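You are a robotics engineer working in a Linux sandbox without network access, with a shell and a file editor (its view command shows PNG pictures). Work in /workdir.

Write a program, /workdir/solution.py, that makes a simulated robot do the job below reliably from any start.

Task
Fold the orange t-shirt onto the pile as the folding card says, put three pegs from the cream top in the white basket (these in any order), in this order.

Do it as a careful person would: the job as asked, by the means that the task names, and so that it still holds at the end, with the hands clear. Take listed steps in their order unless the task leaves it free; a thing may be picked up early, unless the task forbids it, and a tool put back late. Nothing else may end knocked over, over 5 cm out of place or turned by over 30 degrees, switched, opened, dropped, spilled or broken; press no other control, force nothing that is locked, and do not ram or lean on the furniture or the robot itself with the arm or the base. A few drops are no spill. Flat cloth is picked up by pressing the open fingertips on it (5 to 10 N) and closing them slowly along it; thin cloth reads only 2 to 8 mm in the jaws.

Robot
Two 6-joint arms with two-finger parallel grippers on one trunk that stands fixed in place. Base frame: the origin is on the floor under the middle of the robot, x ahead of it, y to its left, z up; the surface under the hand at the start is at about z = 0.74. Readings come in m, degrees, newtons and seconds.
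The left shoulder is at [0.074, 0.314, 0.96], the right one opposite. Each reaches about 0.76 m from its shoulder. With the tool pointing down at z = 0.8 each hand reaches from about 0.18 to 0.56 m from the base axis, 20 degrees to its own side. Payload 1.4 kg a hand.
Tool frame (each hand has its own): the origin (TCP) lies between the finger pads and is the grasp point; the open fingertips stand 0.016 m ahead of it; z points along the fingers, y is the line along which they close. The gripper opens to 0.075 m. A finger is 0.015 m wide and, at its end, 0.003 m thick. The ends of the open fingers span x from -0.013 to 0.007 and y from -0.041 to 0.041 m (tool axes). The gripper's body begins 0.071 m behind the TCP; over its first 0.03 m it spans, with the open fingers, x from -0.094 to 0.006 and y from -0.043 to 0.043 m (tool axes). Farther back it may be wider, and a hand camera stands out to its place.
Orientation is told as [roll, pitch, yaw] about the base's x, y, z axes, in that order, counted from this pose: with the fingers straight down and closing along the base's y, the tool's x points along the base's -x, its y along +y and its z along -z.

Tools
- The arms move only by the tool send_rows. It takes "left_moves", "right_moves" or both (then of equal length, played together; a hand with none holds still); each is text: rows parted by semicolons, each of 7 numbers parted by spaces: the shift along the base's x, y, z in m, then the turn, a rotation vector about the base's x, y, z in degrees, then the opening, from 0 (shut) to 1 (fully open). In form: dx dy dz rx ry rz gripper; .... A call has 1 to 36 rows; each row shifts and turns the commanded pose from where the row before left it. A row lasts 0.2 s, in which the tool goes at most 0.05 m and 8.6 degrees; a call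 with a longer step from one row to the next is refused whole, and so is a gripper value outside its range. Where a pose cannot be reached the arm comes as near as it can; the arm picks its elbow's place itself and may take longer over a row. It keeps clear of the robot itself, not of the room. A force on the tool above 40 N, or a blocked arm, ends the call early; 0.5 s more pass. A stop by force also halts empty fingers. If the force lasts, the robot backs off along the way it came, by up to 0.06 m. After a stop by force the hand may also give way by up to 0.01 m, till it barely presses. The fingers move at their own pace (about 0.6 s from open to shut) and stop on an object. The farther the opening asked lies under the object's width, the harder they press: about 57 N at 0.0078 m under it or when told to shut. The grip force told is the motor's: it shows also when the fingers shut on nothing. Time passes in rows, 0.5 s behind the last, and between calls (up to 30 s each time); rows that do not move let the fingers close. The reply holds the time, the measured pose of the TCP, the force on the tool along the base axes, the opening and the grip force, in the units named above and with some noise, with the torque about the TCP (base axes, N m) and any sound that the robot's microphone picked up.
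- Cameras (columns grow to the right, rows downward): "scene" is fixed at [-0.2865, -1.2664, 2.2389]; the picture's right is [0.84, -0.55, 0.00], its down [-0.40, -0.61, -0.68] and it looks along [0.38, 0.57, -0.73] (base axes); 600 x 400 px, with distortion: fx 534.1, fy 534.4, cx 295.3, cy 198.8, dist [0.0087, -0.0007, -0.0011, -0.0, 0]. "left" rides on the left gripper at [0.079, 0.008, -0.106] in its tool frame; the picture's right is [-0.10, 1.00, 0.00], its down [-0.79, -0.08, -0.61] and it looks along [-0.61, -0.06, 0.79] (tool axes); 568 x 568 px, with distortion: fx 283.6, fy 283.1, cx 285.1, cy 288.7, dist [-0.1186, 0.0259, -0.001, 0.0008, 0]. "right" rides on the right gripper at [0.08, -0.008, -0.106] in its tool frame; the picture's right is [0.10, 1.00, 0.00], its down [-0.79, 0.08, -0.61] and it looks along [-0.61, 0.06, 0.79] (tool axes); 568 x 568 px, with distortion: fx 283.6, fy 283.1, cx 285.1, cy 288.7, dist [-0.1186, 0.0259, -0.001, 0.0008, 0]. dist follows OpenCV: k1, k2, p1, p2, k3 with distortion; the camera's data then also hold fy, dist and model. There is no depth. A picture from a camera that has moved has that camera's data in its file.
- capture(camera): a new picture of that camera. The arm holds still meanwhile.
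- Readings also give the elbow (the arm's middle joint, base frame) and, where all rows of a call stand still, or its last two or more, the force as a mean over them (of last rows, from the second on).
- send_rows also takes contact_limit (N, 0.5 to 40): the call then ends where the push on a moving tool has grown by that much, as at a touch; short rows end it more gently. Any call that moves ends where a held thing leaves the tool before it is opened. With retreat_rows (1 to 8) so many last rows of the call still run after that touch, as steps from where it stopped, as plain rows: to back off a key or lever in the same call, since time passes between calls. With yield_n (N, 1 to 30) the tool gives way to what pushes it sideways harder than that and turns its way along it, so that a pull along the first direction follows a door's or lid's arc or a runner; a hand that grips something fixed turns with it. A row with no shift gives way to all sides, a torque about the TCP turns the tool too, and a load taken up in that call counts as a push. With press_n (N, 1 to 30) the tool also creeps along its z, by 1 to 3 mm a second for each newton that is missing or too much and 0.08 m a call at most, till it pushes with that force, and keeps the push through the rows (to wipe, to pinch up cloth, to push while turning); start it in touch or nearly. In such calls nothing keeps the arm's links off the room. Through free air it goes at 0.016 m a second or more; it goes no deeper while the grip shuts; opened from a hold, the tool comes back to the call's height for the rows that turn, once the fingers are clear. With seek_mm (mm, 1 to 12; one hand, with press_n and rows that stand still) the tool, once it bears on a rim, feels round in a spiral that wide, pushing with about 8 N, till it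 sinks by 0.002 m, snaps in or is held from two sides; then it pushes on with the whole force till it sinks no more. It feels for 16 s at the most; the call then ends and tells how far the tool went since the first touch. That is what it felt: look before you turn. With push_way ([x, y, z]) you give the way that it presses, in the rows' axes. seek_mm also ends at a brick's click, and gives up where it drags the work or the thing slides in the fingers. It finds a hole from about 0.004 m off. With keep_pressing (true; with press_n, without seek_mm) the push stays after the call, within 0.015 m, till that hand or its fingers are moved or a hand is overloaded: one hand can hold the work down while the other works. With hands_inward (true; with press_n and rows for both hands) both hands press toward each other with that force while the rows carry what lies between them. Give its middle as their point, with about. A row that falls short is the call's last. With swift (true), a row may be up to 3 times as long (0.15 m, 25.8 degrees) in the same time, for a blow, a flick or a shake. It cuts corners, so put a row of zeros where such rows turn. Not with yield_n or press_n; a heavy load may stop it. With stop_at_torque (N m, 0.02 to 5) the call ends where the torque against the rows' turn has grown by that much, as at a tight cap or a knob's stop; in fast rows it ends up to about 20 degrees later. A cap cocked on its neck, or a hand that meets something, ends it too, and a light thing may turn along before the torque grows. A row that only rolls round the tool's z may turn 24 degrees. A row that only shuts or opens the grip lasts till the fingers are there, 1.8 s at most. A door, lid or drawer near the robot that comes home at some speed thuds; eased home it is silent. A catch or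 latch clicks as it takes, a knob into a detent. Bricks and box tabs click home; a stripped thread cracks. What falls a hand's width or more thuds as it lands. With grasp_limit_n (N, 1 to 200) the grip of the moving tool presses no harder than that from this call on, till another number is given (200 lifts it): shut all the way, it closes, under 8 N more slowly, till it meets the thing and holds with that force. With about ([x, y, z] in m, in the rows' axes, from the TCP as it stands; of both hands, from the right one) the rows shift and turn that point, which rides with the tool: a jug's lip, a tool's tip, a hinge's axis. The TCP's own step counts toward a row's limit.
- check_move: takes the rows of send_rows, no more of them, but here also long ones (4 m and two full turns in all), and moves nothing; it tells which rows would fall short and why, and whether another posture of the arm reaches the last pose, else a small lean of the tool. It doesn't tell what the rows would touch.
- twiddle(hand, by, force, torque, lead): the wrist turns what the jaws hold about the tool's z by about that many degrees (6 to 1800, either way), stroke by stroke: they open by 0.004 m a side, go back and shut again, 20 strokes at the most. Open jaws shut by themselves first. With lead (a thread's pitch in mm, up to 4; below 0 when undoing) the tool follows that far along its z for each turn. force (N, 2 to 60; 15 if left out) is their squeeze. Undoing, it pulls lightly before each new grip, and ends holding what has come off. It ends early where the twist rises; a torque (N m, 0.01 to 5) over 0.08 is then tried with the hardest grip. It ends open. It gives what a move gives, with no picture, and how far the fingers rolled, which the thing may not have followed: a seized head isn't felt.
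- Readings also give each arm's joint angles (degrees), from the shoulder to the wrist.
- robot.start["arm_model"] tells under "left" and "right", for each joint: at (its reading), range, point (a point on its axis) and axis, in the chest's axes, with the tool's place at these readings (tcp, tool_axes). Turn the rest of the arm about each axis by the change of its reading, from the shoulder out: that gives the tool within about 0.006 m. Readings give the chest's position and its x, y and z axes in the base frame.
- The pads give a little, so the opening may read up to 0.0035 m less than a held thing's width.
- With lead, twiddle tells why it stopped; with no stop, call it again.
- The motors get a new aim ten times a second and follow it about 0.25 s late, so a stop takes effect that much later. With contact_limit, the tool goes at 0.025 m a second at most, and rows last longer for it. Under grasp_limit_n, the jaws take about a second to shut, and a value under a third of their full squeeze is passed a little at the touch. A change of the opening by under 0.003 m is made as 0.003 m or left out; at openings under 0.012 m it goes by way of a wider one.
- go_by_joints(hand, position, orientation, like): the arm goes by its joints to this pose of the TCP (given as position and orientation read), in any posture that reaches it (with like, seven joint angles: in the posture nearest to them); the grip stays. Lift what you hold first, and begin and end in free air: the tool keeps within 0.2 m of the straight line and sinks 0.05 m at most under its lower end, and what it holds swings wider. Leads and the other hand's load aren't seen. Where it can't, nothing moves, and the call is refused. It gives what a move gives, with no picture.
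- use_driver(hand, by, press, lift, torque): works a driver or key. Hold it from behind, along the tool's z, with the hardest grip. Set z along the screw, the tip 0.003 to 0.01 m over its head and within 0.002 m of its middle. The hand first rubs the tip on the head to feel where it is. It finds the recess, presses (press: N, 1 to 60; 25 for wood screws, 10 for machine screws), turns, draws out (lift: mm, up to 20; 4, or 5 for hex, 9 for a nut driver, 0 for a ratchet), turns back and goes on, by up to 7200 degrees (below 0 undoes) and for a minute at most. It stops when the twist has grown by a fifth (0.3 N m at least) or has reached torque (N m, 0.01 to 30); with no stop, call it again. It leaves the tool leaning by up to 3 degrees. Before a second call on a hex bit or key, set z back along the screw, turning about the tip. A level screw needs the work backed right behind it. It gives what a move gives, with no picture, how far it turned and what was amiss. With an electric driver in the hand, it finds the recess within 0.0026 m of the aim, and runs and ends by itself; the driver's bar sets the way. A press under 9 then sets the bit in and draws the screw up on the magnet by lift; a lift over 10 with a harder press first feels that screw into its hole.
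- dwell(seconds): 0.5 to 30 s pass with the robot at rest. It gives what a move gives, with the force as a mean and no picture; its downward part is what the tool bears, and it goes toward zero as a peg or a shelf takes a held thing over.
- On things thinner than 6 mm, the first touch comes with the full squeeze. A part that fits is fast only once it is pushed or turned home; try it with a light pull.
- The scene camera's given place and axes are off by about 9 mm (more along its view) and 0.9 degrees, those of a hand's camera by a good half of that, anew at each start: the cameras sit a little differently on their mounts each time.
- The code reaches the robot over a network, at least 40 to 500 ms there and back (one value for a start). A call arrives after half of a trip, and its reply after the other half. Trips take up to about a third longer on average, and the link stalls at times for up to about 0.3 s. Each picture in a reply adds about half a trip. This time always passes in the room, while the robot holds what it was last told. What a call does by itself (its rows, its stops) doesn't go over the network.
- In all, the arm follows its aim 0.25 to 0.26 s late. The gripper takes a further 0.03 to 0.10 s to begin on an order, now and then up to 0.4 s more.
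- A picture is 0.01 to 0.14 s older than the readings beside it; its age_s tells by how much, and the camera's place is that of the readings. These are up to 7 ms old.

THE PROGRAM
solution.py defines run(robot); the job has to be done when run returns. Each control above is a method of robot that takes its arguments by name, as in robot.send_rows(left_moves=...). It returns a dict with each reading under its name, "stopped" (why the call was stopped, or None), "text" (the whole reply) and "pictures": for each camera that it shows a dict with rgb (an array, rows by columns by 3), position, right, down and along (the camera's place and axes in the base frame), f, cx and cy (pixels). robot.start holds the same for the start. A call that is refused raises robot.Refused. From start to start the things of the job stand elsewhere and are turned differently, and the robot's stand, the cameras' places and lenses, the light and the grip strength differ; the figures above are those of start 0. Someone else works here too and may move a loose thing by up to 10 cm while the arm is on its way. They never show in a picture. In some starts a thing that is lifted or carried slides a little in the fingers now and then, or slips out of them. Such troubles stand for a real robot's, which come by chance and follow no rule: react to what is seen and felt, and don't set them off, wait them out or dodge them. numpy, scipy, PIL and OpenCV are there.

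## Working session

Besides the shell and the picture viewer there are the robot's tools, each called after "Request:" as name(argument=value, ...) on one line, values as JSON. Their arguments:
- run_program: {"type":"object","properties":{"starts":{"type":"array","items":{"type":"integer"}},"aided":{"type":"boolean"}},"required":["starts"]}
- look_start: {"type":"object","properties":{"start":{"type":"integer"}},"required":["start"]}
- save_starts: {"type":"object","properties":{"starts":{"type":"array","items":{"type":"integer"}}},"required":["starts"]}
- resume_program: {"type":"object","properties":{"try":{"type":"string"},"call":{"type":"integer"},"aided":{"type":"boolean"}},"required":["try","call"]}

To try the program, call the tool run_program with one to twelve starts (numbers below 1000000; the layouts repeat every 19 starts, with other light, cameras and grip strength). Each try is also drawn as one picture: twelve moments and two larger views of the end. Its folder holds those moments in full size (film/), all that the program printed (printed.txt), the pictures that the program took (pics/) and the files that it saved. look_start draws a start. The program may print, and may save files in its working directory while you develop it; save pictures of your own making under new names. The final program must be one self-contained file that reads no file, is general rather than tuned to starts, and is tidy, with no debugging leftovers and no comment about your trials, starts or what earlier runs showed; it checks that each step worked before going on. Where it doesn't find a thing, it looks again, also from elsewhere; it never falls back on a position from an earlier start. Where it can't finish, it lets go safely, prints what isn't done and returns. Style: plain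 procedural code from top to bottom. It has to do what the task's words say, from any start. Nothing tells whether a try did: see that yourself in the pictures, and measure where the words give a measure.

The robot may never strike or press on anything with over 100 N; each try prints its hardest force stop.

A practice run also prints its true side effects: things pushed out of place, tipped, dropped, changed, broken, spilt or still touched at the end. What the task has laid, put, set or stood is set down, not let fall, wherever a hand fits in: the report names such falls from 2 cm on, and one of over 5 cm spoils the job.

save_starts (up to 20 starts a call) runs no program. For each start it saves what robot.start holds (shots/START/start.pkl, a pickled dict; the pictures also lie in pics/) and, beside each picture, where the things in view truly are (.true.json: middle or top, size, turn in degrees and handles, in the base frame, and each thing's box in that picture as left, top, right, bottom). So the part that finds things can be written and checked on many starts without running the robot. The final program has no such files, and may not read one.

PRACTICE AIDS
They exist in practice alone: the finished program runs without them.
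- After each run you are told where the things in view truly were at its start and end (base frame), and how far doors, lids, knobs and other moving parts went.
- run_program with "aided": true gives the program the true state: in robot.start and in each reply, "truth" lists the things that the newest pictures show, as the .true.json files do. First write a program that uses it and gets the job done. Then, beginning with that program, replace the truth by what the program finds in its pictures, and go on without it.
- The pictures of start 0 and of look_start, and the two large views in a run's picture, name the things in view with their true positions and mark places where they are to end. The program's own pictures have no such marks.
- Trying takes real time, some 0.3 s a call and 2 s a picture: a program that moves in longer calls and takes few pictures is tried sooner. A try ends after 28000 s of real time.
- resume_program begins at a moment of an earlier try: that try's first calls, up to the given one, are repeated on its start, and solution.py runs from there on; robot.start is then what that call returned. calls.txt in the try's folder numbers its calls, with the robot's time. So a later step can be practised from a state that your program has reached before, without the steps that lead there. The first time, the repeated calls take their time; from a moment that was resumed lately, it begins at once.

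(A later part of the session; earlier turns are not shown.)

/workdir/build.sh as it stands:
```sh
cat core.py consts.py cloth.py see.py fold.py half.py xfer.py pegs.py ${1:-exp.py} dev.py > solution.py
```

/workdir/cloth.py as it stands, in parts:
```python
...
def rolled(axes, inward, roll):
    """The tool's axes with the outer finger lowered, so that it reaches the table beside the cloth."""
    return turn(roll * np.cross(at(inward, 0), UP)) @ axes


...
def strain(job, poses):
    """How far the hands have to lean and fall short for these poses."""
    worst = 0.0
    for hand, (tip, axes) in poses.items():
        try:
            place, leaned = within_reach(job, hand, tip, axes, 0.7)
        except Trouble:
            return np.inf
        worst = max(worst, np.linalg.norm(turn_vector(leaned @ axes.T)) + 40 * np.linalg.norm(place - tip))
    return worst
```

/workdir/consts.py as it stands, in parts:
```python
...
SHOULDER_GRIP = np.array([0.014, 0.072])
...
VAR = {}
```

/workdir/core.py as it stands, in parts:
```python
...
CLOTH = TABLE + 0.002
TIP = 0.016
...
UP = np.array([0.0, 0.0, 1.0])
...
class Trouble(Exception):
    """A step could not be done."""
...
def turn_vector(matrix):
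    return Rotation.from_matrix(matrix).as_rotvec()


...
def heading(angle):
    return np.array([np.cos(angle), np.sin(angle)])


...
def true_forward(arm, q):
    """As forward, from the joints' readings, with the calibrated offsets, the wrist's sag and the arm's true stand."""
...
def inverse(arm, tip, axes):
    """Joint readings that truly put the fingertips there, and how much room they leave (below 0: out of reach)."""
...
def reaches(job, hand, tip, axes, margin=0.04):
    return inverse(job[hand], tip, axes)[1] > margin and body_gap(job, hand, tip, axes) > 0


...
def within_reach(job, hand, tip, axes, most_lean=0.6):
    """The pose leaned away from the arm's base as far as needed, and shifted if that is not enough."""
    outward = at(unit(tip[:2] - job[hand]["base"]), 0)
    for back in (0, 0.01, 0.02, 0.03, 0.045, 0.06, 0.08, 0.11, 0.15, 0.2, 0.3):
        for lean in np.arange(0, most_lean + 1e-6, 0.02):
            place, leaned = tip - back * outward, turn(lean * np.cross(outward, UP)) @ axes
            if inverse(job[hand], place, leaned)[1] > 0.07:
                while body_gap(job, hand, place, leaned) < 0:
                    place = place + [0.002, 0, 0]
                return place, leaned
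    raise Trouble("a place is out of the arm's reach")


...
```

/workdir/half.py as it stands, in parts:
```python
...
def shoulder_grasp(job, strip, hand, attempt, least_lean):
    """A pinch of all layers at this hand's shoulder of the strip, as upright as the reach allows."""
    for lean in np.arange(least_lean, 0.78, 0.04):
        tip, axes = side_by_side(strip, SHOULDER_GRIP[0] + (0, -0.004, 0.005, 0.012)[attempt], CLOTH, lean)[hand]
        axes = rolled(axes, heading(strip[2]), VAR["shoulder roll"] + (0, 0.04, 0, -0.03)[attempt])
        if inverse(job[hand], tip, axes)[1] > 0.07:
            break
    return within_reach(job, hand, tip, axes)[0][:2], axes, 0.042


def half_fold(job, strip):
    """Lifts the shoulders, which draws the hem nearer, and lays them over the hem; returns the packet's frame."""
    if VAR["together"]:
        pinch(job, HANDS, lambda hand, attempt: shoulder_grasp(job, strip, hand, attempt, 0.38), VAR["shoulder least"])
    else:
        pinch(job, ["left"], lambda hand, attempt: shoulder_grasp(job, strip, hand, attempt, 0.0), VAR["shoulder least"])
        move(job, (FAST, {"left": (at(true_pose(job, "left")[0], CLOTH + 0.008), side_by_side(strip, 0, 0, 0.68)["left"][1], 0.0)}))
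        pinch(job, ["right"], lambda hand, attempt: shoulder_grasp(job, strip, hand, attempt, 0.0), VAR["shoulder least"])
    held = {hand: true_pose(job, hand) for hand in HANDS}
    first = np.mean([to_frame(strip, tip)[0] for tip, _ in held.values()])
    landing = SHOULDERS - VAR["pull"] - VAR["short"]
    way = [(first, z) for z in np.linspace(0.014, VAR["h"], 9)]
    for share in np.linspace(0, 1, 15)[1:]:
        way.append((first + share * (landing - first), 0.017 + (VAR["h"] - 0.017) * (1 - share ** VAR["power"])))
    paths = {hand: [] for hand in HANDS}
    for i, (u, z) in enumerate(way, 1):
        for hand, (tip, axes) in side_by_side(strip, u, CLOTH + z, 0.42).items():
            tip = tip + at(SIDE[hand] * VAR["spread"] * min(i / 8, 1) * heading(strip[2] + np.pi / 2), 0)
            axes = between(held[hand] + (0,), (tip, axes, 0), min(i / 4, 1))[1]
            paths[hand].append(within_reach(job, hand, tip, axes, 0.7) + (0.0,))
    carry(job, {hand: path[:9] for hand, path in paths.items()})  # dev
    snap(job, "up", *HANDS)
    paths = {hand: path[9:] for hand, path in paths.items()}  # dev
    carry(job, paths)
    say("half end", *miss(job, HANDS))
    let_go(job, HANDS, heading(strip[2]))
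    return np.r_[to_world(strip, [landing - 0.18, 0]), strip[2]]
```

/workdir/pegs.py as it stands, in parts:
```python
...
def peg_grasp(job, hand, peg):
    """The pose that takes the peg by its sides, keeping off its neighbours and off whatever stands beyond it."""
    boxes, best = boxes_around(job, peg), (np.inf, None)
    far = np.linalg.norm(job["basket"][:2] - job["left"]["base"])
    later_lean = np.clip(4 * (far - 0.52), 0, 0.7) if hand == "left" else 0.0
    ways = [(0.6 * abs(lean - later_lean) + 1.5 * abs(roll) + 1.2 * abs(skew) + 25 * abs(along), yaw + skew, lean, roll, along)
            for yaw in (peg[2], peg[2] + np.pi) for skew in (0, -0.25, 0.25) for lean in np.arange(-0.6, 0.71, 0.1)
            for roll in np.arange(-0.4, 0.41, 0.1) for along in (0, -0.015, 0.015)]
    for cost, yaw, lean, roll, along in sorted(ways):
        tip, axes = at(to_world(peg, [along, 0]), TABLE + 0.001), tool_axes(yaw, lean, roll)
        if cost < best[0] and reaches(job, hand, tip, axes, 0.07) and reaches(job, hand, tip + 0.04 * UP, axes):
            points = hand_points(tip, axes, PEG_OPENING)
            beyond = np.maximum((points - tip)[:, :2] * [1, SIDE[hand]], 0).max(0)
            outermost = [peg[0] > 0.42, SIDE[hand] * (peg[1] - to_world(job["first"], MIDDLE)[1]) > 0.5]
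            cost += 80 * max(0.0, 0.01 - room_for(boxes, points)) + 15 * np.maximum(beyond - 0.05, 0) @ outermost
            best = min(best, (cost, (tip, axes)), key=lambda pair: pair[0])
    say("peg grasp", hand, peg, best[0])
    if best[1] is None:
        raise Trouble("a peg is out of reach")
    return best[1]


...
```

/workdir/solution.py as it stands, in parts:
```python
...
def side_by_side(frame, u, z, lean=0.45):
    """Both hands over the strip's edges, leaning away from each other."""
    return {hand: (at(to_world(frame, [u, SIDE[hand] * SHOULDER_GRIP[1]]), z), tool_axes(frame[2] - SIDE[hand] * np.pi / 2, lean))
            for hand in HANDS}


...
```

```bash
cd /workdir && python3 - <<'E'
s=open('core.py').read()
s=s.replace('''    raise Trouble("a place is out of the arm's reach")
''','''    q = np.clip(inverse(job[hand], tip, axes)[0], *(job[hand]["range"] + [0.07, -0.07]).T)
    tcp, axes = true_forward(job[hand], q)[:2]
    return tcp + TIP * axes[:, 2], axes
''')
s=s.replace('"""The pose leaned away from the arm\'s base as far as needed, and shifted if that is not enough."""','"""The pose leaned away from the arm\'s base as far as needed, and shifted or turned if that is not enough."""')
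open('core.py','w').write(s)
s=open('cloth.py').read()
s=s.replace('''        try:
            place, leaned = within_reach(job, hand, tip, axes, 0.7)
        except Trouble:
            return np.inf
        worst = max(worst, np.linalg.norm(turn_vector(leaned @ axes.T)) + 40 * np.linalg.norm(place - tip))
''','''        place, leaned = within_reach(job, hand, tip, axes, 0.7)
        change = turn_vector(leaned @ axes.T)
        worst = max(worst, np.linalg.norm(change) + 10 * abs(change[2]) + 40 * np.linalg.norm(place - tip))
''')
open('cloth.py','w').write(s)
s=open('pegs.py').read()
s=s.replace("reaches(job, hand, tip, axes, 0.07) and reaches(job, hand, tip + 0.04 * UP, axes):","reaches(job, hand, tip, axes, 0.09) and reaches(job, hand, tip + 0.04 * UP, axes):")
open('pegs.py','w').write(s)
E
sh build.sh;  (G='resting left|folding place|lining' python3 mock.py 4 9 7 > /tmp/m1.txt 2>&1 &  G='resting left|folding place|lining' python3 mock.py 12 14 2 > /tmp/m2.txt 2>&1; wait); cat /tmp/m1.txt /tmp/m2.txt | uniq | cut -c1-200 | sed -E 's/([0-9]\.[0-9]{3})[0-9]+/\1/g'
```

```text
folding place 0.380 [ 0.246  0.073 -0.15  ] [0.150 0.04  ]
lining up 0.173 [ 0.309   0.055 -0.1   ] [-60.731   0.069  50.    ] bend -0.100 distance 0.439
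resting left 0.040 (array([0.640, 0.397, 0.745]), 'drop', 1, 'tilt', 0, 'lean', 28, 'yaw', 10)
resting left 0.169 (array([0.641, 0.347, 0.746]), 'drop', 1, 'tilt', 7, 'lean', 27, 'yaw', -18)
resting left 0.245 (array([0.651, 0.444, 0.746 ]), 'drop', 1, 'tilt', 14, 'lean', 34, 'yaw', 13)
folding place 0.296 [ 0.236  -0.098  0.    ] [0.142 0.16 ]
lining up 0.054 [ 0.367 -0.088 -0.087] [  7.161  10.384 -87.266] bend 0.0 distance 0.549
resting left 0.129 (array([0.683, 0.205, 0.746]), 'drop', 1, 'tilt', 7, 'lean', 38, 'yaw', 15)
resting left 0.328 (array([0.699, 0.160, 0.748]), 'drop', 3, 'tilt', 22, 'lean', 42, 'yaw', 10)
resting left 0.556 (array([0.668, 0.213, 0.762]), 'drop', 17, 'tilt', 0, 'lean', 33, 'yaw', -9)
folding place 0.817 [ 0.301 -0.222  0.3   ] [ 0.150 -0.    ]
lining up 0.132 [ 0.371  -0.179   0.174] [ -48.908     6.608 -125.467] bend 0.0 distance 0.429
resting left 0.054 (array([0.514, 0.201, 0.745]), 'drop', 1, 'tilt', 0, 'lean', 1, 'yaw', -12)
resting left 0.160 (array([0.515 , 0.151, 0.744]), 'drop', 1, 'tilt', 4, 'lean', 3, 'yaw', -18)
resting left 0.165 (array([0.554, 0.236, 0.743]), 'drop', 1, 'tilt', 11, 'lean', 9, 'yaw', -8)
start 4 t 248.5 cpu 21 {'far.arms': 3, 'turned.arms': -36, 'packet.arms': -27, 'staged.arms': -22}
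start 9 t 253.4 cpu 29 {'slid.body': 10, 'far.arms': 2, 'far.table': 11, 'turned.arms': -36, 'packet.arms': -32, 'staged.arms': -25, 'pegs.table': 10}
  REACH 88.0 right out of reach row 7 room -0.027 q [ -11.  -10.  147.   32.   64. -120.]
start 7 t 246.3 cpu 15 {'far.table': -3, 'turned.arms': -34, 'turned.room': -118, 'turned.white ba': 11, 'packet.arms': -25, 'staged.arms': -13}
folding place 0.670 [ 0.254  0.105 -0.15  ] [0.145 0.12 ]
lining up 0.102 [ 0.404  0.063 -0.034] [ 26.703 -23.179 115.093] bend 0.0 distance 0.609
resting left 0.934 (array([0.733, 0.430, 0.769]), 'drop', 25, 'tilt', 18, 'lean', 52, 'yaw', 10)
resting left 0.949 (array([0.735, 0.442, 0.768]), 'drop', 24, 'tilt', 22, 'lean', 54, 'yaw', -9)
resting left 0.894 (array([0.735, 0.442, 0.770]), 'drop', 24, 'tilt', 18, 'lean', 54, 'yaw', 12)
folding place 0.870 [ 0.283 -0.096 -0.15  ] [0.076 0.    ]
lining up 0.239 [ 0.397 -0.114 -0.055] [-9.329  0.144 94.346] bend -0.299 distance 0.519
resting left 0.063 (array([0.529, 0.258, 0.744]), 'drop', 1, 'tilt', 0, 'lean', 1, 'yaw', -5)
resting left 0.154 (array([0.546, 0.304, 0.744]), 'drop', 1, 'tilt', 4, 'lean', 3, 'yaw', 23)
resting left 0.197 (array([0.606, 0.264, 0.743]), 'drop', 1, 'tilt', 3, 'lean', 10, 'yaw', 85)
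folding place 0.32 [ 0.236  -0.162  0.    ] [0.094 0.    ]
lining up 0.033 [ 0.338 -0.16  -0.   ] [-22.2      2.441  -0.    ] bend 0.0 distance 0.519
resting left 0.425 (array([0.694 , 0.047 , 0.754]), 'drop', 10, 'tilt', 14, 'lean', 49, 'yaw', -21)
resting left 0.509 (array([0.68  , 0.001, 0.757]), 'drop', 10, 'tilt', 14, 'lean', 51, 'yaw', -26)
resting left 0.590 (array([0.708, 0.092, 0.758]), 'drop', 13, 'tilt', 15, 'lean', 50, 'yaw', 4)
start 12 t 255.8 cpu 27 {'far.arms': 9, 'far.table': 2, 'turned.arms': -35, 'packet.arms': -31, 'staged.arms': -20, 'pegs.table': 0}
start 14 t 253.1 cpu 18 {'slid.white ba': 3, 'far.arms': -3, 'turned.arms': -37, 'packet.arms': -22, 'staged.arms': -11}
start 2 t 245.2 cpu 24 {'far.arms': -7, 'turned.arms': -35, 'packet.arms': -26, 'staged.arms': -19, 'pegs.table': -3}
```

```bash
cd /workdir && python3 - <<'E'
s=open('core.py').read()
s=s.replace("[0.07, -0.07]).T)","[0.06, -0.06]).T)")
open('core.py','w').write(s)
s=open('cloth.py').read()
s=s.replace('''        change = turn_vector(leaned @ axes.T)
        worst = max(worst, np.linalg.norm(change) + 10 * abs(change[2]) + 40 * np.linalg.norm(place - tip))
''','''        if inverse(job[hand], place, leaned)[1] < 0.065:
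            return np.inf
        worst = max(worst, np.linalg.norm(turn_vector(leaned @ axes.T)) + 40 * np.linalg.norm(place - tip))
''')
open('cloth.py','w').write(s)
E
sh build.sh;  (G='folding place|lining' python3 mock.py 7 > /tmp/m1.txt 2>&1 &  G='folding place|lining' python3 mock.py 36 > /tmp/m2.txt 2>&1; wait); cat /tmp/m1.txt /tmp/m2.txt | uniq | cut -c1-200 | sed -E 's/([0-9]\.[0-9]{3})[0-9]+/\1/g'
```

```text
folding place 0.817 [ 0.301 -0.222  0.3   ] [ 0.150 -0.    ]
lining up 0.132 [ 0.371  -0.179   0.174] [ -48.908     6.608 -125.467] bend 0.0 distance 0.429
  REACH 88.0 right out of reach row 7 room -0.027 q [ -11.  -10.  147.   32.   64. -120.]
start 7 t 246.3 cpu 16 {'far.table': -3, 'turned.arms': -34, 'turned.room': -118, 'turned.white ba': 11, 'packet.arms': -25, 'staged.arms': -13}
folding place 0.710 [ 0.247  0.023 -0.15  ] [0.145 0.08 ]
lining up 0.348 [ 0.436 -0.012   0.055] [ 66.369 -17.261 205.653] bend 0.299 distance 0.490
start 36 t 251.4 cpu 15 {'slid.white ba': 8, 'far.arms': 10, 'far.white ba': 12, 'turned.arms': -30, 'packet.arms': -31, 'packet.white ba': 8, 'staged.arms': -17}
```

```bash
cd /workdir && grep -n "folding place" -A14 /tmp/mock_start7/say.txt | cut -c1-150; python3 - <<'E'
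import sys,pickle,importlib.util,os
os.chdir('/tmp/mock_start7')
spec=importlib.util.spec_from_file_location('sol','/workdir/solution.py'); M=importlib.util.module_from_spec(spec); spec.loader.exec_module(M)
import numpy as np
n,job,ex=pickle.load(open('mark_turned.pkl','rb'))
print(np.degrees(job['right']['range']))
for fr in ([0.301,-0.222,0.3],[0.288,-0.230,0.15]):
  for u,z in((.014,M.CLOTH),(.33,M.CLOTH+.03)):
    for h,(t,a) in M.side_by_side(np.array(fr),u,z).items():
        p,l=M.within_reach(job,h,t,a,.7); print(h,t,p-t,np.degrees(M.inverse(job[h],t,a)[0]),M.inverse(job[h],p,l)[1])
E
```

```text
60:folding place 0.8179970565205922 [ 0.3013 -0.2223  0.3   ] [ 0.1508 -0.    ]
61-  #58 send_rows [] t=67.3 wall=8 stop=None | l [np.float64(0.408), np.float64(-0.044), np.float64(0.7244)] F[0, 0, np.float64(11.05125940099134)] w
62-above r [-3.9 -0.1 -7. ] rot [-0.7  0.1 -0.3] l [ 2.6 -1.6 -4.8] rot [ 0.4 -0.3  0.6]
63-  #59 send_rows [] t=68.6 wall=8 stop=None | l [np.float64(0.3945), np.float64(-0.0301), np.float64(0.6979)] F[0, 0, np.float64(20.6337189335746)] 
64-down r [ -4.4  -5.1 -10. ] rot [ 0.1  2.  -0.5] l [ -9.2  11.6 -19.5] rot [-2.4  1.2  1. ]
65-  #60 send_rows [] t=72.9 wall=9 stop=None | l [np.float64(0.5405), np.float64(-0.0914), np.float64(0.6803)] F[0, 0, np.float64(19.274843600566975)
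66-slid r [ 2.6 -5.7 -2.6] rot [ 2.2 -1.6  0. ] l [-26.3  20.  -40.4] rot [4.5 5.6 0.7]
67-  #61 send_rows [] t=73.6 wall=9 stop=None | l [np.float64(0.5532), np.float64(-0.1045), np.float64(0.6748)] F[0, 0, np.float64(20.189819313932933)
68-slid r [-0.1  0.1 -2.5] rot [ 2.2 -1.5  0. ] l [-14.7   7.7 -44.2] rot [5.2 6.6 0.4]
69-  #62 send_rows [] t=74.5 wall=9 stop=None | l [np.float64(0.5555), np.float64(-0.1073), np.float64(0.7232)] F[0, 0, np.float64(7.696902149668013)]
70-  #63 send_rows [] t=77.8 wall=9 stop=None | l [np.float64(0.3941), np.float64(-0.0698), np.float64(0.9484)] F[0, 0, 0] w0.075 50 | r [np.float64(0
71-WIDTH [0.184 0.184]
72-TURNED [ 0. -0. -0.]
73-MARK turned call 65
74-  #66 send_rows [] t=81.9 wall=9 stop=None | l [np.float64(0.2828), np.float64(-0.1481), np.float64(0.7271)] F[0, 0, np.float64(9.505067823719921)]
[[-148.  173.]
 [ -88.  118.]
 [   2.  175.]
 [ -88.   88.]
 [   2.  178.]
 [-118.  118.]]
left [ 0.2931 -0.1491  0.742 ] [0. 0. 0.] [61.8464 53.6676 89.629   8.5294 83.6054 -9.7143] 0.29106339620673627
right [ 0.3357 -0.2866  0.742 ] [-0.0001  0.      0.    ] [  -5.9344   31.1609  126.3094   33.1605   66.2237 -114.1652] 0.06685874797352787
left [ 0.595  -0.0557  0.772 ] [0. 0. 0.] [ 31.0894  87.3842  15.6051  54.5683  71.635  -38.6385] 0.07079120833576921
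right [ 0.6375 -0.1933  0.772 ] [0. 0. 0.] [   5.7576   85.5704   13.84     85.8381   64.6073 -101.445 ] 0.07427606409216105
left [ 0.2911 -0.1567  0.742 ] [0. 0. 0.] [ 61.7987  55.1871  86.4788  11.0585  79.9514 -17.602 ] 0.26759843643118447
right [ 0.3126 -0.2991  0.742 ] [0. 0. 0.] [  -9.4767   26.7941  134.0393   27.511    65.4086 -108.7073] 0.16218844936319243
left [ 0.6035 -0.1095  0.772 ] [0. 0. 0.] [ 34.3928  87.7097  15.6051  55.8499  69.8807 -43.8809] 0.07445163309211623
right [ 0.6251 -0.2519  0.772 ] [0. 0. 0.] [  0.0104  85.2927  13.84    84.7282  64.3956 -98.3041] 0.08386683441839737
```

```bash
cd /workdir && sed -i 's/\[0.06, -0.06\]).T)/[0.045, -0.045]).T)/' core.py && sh build.sh;  (G='folding place|lining' python3 mock.py 7 > /tmp/m1.txt 2>&1 &  G='folding place|lining' python3 mock.py 33 > /tmp/m2.txt 2>&1; wait); cat /tmp/m1.txt /tmp/m2.txt | uniq | cut -c1-200 | sed -E 's/([0-9]\.[0-9]{3})[0-9]+/\1/g'
```

```text
folding place 0.817 [ 0.301 -0.222  0.3   ] [ 0.150 -0.    ]
lining up 0.132 [ 0.371  -0.179   0.174] [ -48.908     6.608 -125.467] bend 0.0 distance 0.429
  REACH 88.0 right out of reach row 7 room -0.027 q [ -11.  -10.  147.   32.   64. -120.]
start 7 t 246.3 cpu 20 {'far.table': -3, 'turned.arms': -34, 'turned.room': -118, 'turned.white ba': 11, 'packet.arms': -25, 'staged.arms': -13}
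folding place 0.870 [ 0.283 -0.096 -0.15  ] [0.076 0.    ]
lining up 0.239 [ 0.397 -0.114 -0.055] [-9.329  0.144 94.346] bend -0.299 distance 0.519
start 33 t 260.1 cpu 20 {'slid.white ba': 3, 'far.arms': -3, 'turned.arms': -25, 'packet.arms': -22, 'staged.arms': -11}
```

```bash
cd /workdir && sed -i 's/\[0.045, -0.045\]).T)/[0.06, -0.06]).T)/' core.py && python3 - <<'E'
s=open('cloth.py').read()
s=s.replace("if inverse(job[hand], place, leaned)[1] < 0.065:","if inverse(job[hand], place, leaned)[1] < 0.07:")
open('cloth.py','w').write(s)
s=open('half.py').read()
old=s[s.index("    for lean in np.arange(least_lean"):s.index("def half_fold")]
new='''    poses = [side_by_side(strip, SHOULDER_GRIP[0] + (0, -0.004, 0.005, 0.012)[attempt], CLOTH, lean)[hand]
             for lean in np.arange(least_lean, 0.78, 0.04)]
    poses = [(tip, rolled(axes, heading(strip[2]), VAR["shoulder roll"] + (0, 0.04, 0, -0.03)[attempt])) for tip, axes in poses]
    tip, axes = within_reach(job, hand, *max(poses, key=lambda pose: min(inverse(job[hand], *pose)[1], 0.07)))
    return tip[:2], axes, 0.042


'''
s=s.replace(old,new)
open('half.py','w').write(s)
E
sh build.sh;  (G='folding place|lining' python3 mock.py 7 > /tmp/m1.txt 2>&1 &  G='folding place|lining' python3 mock.py 33 > /tmp/m2.txt 2>&1; wait); cat /tmp/m1.txt /tmp/m2.txt | uniq | cut -c1-200 | sed -E 's/([0-9]\.[0-9]{3})[0-9]+/\1/g'
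```

```text
folding place 0.969 [ 0.288 -0.230  0.15  ] [ 0.145 -0.04 ]
lining up 0.092 [ 0.371  -0.179   0.174] [-39.913  32.614   24.532] bend 0.0 distance 0.429
start 7 t 243.9 cpu 20 {'far.table': -4, 'turned.arms': -34, 'turned.table': 10, 'packet.arms': -20, 'staged.arms': -10}
folding place 0.870 [ 0.283 -0.096 -0.15  ] [0.076 0.    ]
lining up 0.239 [ 0.397 -0.114 -0.055] [-9.329  0.144 94.346] bend -0.299 distance 0.519
start 33 t 260.1 cpu 20 {'slid.white ba': 3, 'far.arms': -3, 'turned.arms': -25, 'packet.arms': -22, 'staged.arms': -11}
```

Request:
run_program(starts=[38,60,36,27,33,40], aided=true)

```text
start 38: the program ran to its end; ended at 354 s after 226 calls; force stops 2, the hardest at 40 N; side effects: none; picture: runs/019_start38/film.png
truly, at the start (base frame, m): orange t-shirt middle [0.465, -0.079, 0.742], its own corners (two of the hem, then the upper outer ends) [[0.63, -0.312, 0.742], [0.297, -0.309, 0.742], [0.213, 0.038, 0.743], [0.718, 0.034, 0.743]], the middle of its top edge [0.466, 0.124, 0.742], 100% lying open; peg middle [0.22, -0.562, 0.746], turned -78.0 degrees; white basket top [0.424, 0.294, 0.744], turned -95.0 degrees; peg middle [0.338, 0.467, 0.746], turned -148.0 degrees; peg middle [0.436, 0.449, 0.746], turned 176.0 degrees; folded orange t-shirt middle [0.397, -0.503, 0.771], turned -92.0 degrees; folded orange t-shirt middle [0.395, -0.503, 0.75], turned -95.0 degrees; white basket middle [0.424, 0.294, 0.765], turned -95.0 degrees; blue scrap tray middle [0.28, -0.71, 0.751], turned -90.0 degrees
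truly, at the end (base frame, m): orange t-shirt middle [0.385, -0.489, 0.794], its own corners (two of the hem, then the upper outer ends) [[0.465, -0.48, 0.792], [0.45, -0.529, 0.79], [0.413, -0.457, 0.806], [0.42, -0.459, 0.797]], the middle of its top edge [0.497, -0.479, 0.783], 27% lying open; peg middle [0.411, 0.303, 0.75], turned -178.0 degrees; white basket top [0.424, 0.294, 0.744], turned -95.0 degrees; peg middle [0.401, 0.254, 0.75], turned 172.0 degrees; peg middle [0.413, 0.284, 0.751], turned -176.0 degrees; white basket middle [0.424, 0.294, 0.765], turned -95.0 degrees; folded orange t-shirt middle [0.397, -0.504, 0.771], turned -92.0 degrees; folded orange t-shirt middle [0.395, -0.503, 0.75], turned -95.0 degrees; blue scrap tray middle [0.28, -0.71, 0.751], turned -90.0 degrees
Trying again: the fingers missed a peg
Trying again: the fingers missed a peg

start 60: the program ran to its end; ended at 305 s after 185 calls; force stops 0; side effects: none; picture: runs/019_start60/film.png
truly, at the start (base frame, m): orange t-shirt middle [0.465, 0.008, 0.742], its own corners (two of the hem, then the upper outer ends) [[0.296, 0.238, 0.742], [0.629, 0.242, 0.742], [0.719, -0.103, 0.743], [0.214, -0.109, 0.743]], the middle of its top edge [0.468, -0.194, 0.742], 100% lying open; peg middle [0.536, -0.614, 0.746], turned 54.0 degrees; white basket top [0.445, 0.425, 0.744], turned -81.0 degrees; peg middle [0.255, 0.39, 0.746], turned 168.0 degrees; peg middle [0.411, 0.652, 0.746], turned -37.0 degrees; folded orange t-shirt middle [0.376, -0.388, 0.771], turned -80.0 degrees; folded orange t-shirt middle [0.375, -0.378, 0.75], turned -83.0 degrees; blue scrap tray middle [0.28, -0.61, 0.751], turned -90.0 degrees; white basket middle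 [0.445, 0.425, 0.765], turned -81.0 degrees; new wheel middle [0.265, -0.745, 0.75], turned -90.0 degrees
truly, at the end (base frame, m): orange t-shirt middle [0.359, -0.382, 0.793], its own corners (two of the hem, then the upper outer ends) [[0.438, -0.315, 0.792], [0.449, -0.392, 0.788], [0.367, -0.39, 0.793], [0.388, -0.414, 0.797]], the middle of its top edge [0.469, -0.378, 0.783], 28% lying open; peg middle [0.442, 0.42, 0.75], turned 16.0 degrees; white basket top [0.445, 0.42, 0.744], turned -80.0 degrees; peg middle [0.448, 0.372, 0.75], turned -146.0 degrees; peg middle [0.387, 0.45, 0.75], turned 71.0 degrees; folded orange t-shirt middle [0.376, -0.388, 0.771], turned -80.0 degrees; folded orange t-shirt middle [0.375, -0.378, 0.75], turned -83.0 degrees; white basket middle [0.445, 0.42, 0.765], turned -80.0 degrees; blue scrap tray middle [0.28, -0.61, 0.751], turned -90.0 degrees

start 36: the program ran to its end; ended at 416 s after 223 calls; force stops 0; side effects: none; picture: runs/019_start36/film.png
truly, at the start (base frame, m): orange t-shirt middle [0.514, -0.129, 0.742], its own corners (two of the hem, then the upper outer ends) [[0.705, -0.342, 0.742], [0.373, -0.377, 0.742], [0.251, -0.042, 0.743], [0.753, 0.012, 0.743]], the middle of its top edge [0.493, 0.072, 0.742], 100% lying open; peg middle [0.29, -0.518, 0.746], turned 142.0 degrees; white basket top [0.5, 0.258, 0.744], turned -73.0 degrees; peg middle [0.315, 0.261, 0.746], turned -73.0 degrees; peg middle [0.469, 0.472, 0.746], turned 2.0 degrees; folded orange t-shirt middle [0.499, -0.527, 0.771], turned -104.0 degrees; folded orange t-shirt middle [0.497, -0.525, 0.75], turned -107.0 degrees; blue scrap tray middle [0.33, -0.76, 0.751], turned -90.0 degrees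; white basket middle [0.5, 0.258, 0.765], turned -73.0 degrees
truly, at the end (base frame, m): orange t-shirt middle [0.498, -0.502, 0.788], its own corners (two of the hem, then the upper outer ends) [[0.596, -0.519, 0.792], [0.555, -0.574, 0.79], [0.533, -0.542, 0.787], [0.447, -0.382, 0.745]], the middle of its top edge [0.619, -0.507, 0.79], 32% lying open; peg middle [0.499, 0.259, 0.75], turned -5.0 degrees; white basket top [0.5, 0.258, 0.744], turned -73.0 degrees; peg middle [0.469, 0.218, 0.75], turned 167.0 degrees; peg middle [0.516, 0.304, 0.75], turned 179.0 degrees; folded orange t-shirt middle [0.499, -0.528, 0.771], turned -104.0 degrees; white basket middle [0.5, 0.258, 0.765], turned -73.0 degrees; folded orange t-shirt middle [0.497, -0.525, 0.75], turned -107.0 degrees; blue scrap tray middle [0.33, -0.76, 0.751], turned -90.0 degrees
Trying again: the fingers missed a peg

start 27: the program ran to its end; ended at 345 s after 201 calls; force stops 1, the hardest at 40 N; side effects: none; picture: runs/019_start27/film.png
truly, at the start (base frame, m): orange t-shirt middle [0.465, 0.009, 0.742], its own corners (two of the hem, then the upper outer ends) [[0.289, 0.233, 0.742], [0.622, 0.247, 0.742], [0.722, -0.095, 0.743], [0.218, -0.117, 0.743]], the middle of its top edge [0.474, -0.194, 0.742], 100% lying open; peg middle [0.415, 0.588, 0.746], turned -40.0 degrees; white basket top [0.421, 0.401, 0.744], turned -86.0 degrees; peg middle [0.446, -0.616, 0.746], turned -135.0 degrees; peg middle [0.249, 0.39, 0.746], turned 150.0 degrees; folded orange t-shirt middle [0.38, -0.346, 0.771], turned -75.0 degrees; folded orange t-shirt middle [0.379, -0.337, 0.75], turned -78.0 degrees; white basket middle [0.421, 0.401, 0.765],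 turned -86.0 degrees; blue scrap tray middle [0.28, -0.61, 0.751], turned -90.0 degrees; folding card middle [0.7, -0.368, 0.881], turned -91.0 degrees; new wheel middle [0.265, -0.745, 0.75], turned -90.0 degrees
truly, at the end (base frame, m): orange t-shirt middle [0.362, -0.343, 0.793], its own corners (two of the hem, then the upper outer ends) [[0.44, -0.286, 0.792], [0.458, -0.357, 0.793], [0.378, -0.285, 0.792], [0.382, -0.371, 0.796]], the middle of its top edge [0.473, -0.336, 0.783], 28% lying open; peg middle [0.426, 0.395, 0.75], turned 16.0 degrees; white basket top [0.429, 0.399, 0.744], turned -87.0 degrees; peg middle [0.427, 0.349, 0.75], turned -150.0 degrees; peg middle [0.368, 0.426, 0.75], turned 66.0 degrees; folded orange t-shirt middle [0.38, -0.346, 0.771], turned -75.0 degrees; folded orange t-shirt middle [0.379, -0.337, 0.75], turned -78.0 degrees; white basket middle [0.429, 0.399, 0.765], turned -87.0 degrees; blue scrap tray middle [0.28, -0.61, 0.751], turned -90.0 degrees; folding card middle [0.7, -0.368, 0.881], turned -91.0 degrees
Trying again: the fingers missed a peg

start 33: the program ran to its end; ended at 350 s after 188 calls; force stops 0; side effects: none; picture: runs/019_start33/film.png
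truly, at the start (base frame, m): orange t-shirt middle [0.564, -0.179, 0.742], its own corners (two of the hem, then the upper outer ends) [[0.774, -0.372, 0.742], [0.448, -0.44, 0.742], [0.293, -0.118, 0.743], [0.787, -0.015, 0.743]], the middle of its top edge [0.522, 0.019, 0.742], 100% lying open; peg middle [0.351, -0.554, 0.746], turned 69.0 degrees; white basket top [0.573, 0.258, 0.744], turned -124.0 degrees; peg middle [0.375, 0.275, 0.746], turned -159.0 degrees; peg middle [0.361, 0.157, 0.746], turned -86.0 degrees; white basket middle [0.573, 0.258, 0.765], turned -124.0 degrees
truly, at the end (base frame, m): orange t-shirt middle [0.544, -0.597, 0.792], its own corners (two of the hem, then the upper outer ends) [[0.615, -0.542, 0.797], [0.631, -0.623, 0.791], [0.561, -0.564, 0.801], [0.53, -0.532, 0.788]], the middle of its top edge [0.655, -0.569, 0.783], 26% lying open; peg middle [0.529, 0.276, 0.75], turned 177.0 degrees; white basket top [0.572, 0.257, 0.744], turned -125.0 degrees; peg middle [0.553, 0.228, 0.75], turned 16.0 degrees; peg middle [0.557, 0.322, 0.75], turned 3.0 degrees; white basket middle [0.572, 0.257, 0.765], turned -125.0 degrees; folded orange t-shirt middle [0.56, -0.625, 0.771], turned -75.0 degrees; folded orange t-shirt middle [0.558, -0.613, 0.75], turned -78.0 degrees

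start 40: the program ran to its end; ended at 313 s after 187 calls; force stops 0; side effects: none; picture: runs/019_start40/film.png
truly, at the start (base frame, m): orange t-shirt middle [0.465, -0.279, 0.742], its own corners (two of the hem, then the upper outer ends) [[0.622, -0.518, 0.742], [0.289, -0.503, 0.742], [0.218, -0.153, 0.743], [0.722, -0.175, 0.743]], the middle of its top edge [0.474, -0.076, 0.742], 100% lying open; peg middle [0.271, -0.639, 0.746], turned -20.0 degrees; white basket top [0.717, 0.04, 0.744], turned -107.0 degrees; peg middle [0.444, 0.275, 0.746], turned 43.0 degrees; peg middle [0.324, 0.097, 0.746], turned -136.0 degrees
truly, at the end (base frame, m): orange t-shirt middle [0.469, -0.671, 0.793], its own corners (two of the hem, then the upper outer ends) [[0.558, -0.666, 0.793], [0.537, -0.728, 0.793], [0.506, -0.634, 0.801], [0.497, -0.6, 0.789]], the middle of its top edge [0.575, -0.703, 0.783], 27% lying open; peg middle [0.685, 0.065, 0.75], turned -20.0 degrees; white basket top [0.717, 0.04, 0.744], turned -107.0 degrees; peg middle [0.66, 0.02, 0.75], turned 156.0 degrees; peg middle [0.661, 0.057, 0.75], turned 159.0 degrees; folded orange t-shirt middle [0.469, -0.692, 0.771], turned -98.0 degrees; folded orange t-shirt middle [0.47, -0.683, 0.75], turned -102.0 degrees
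```

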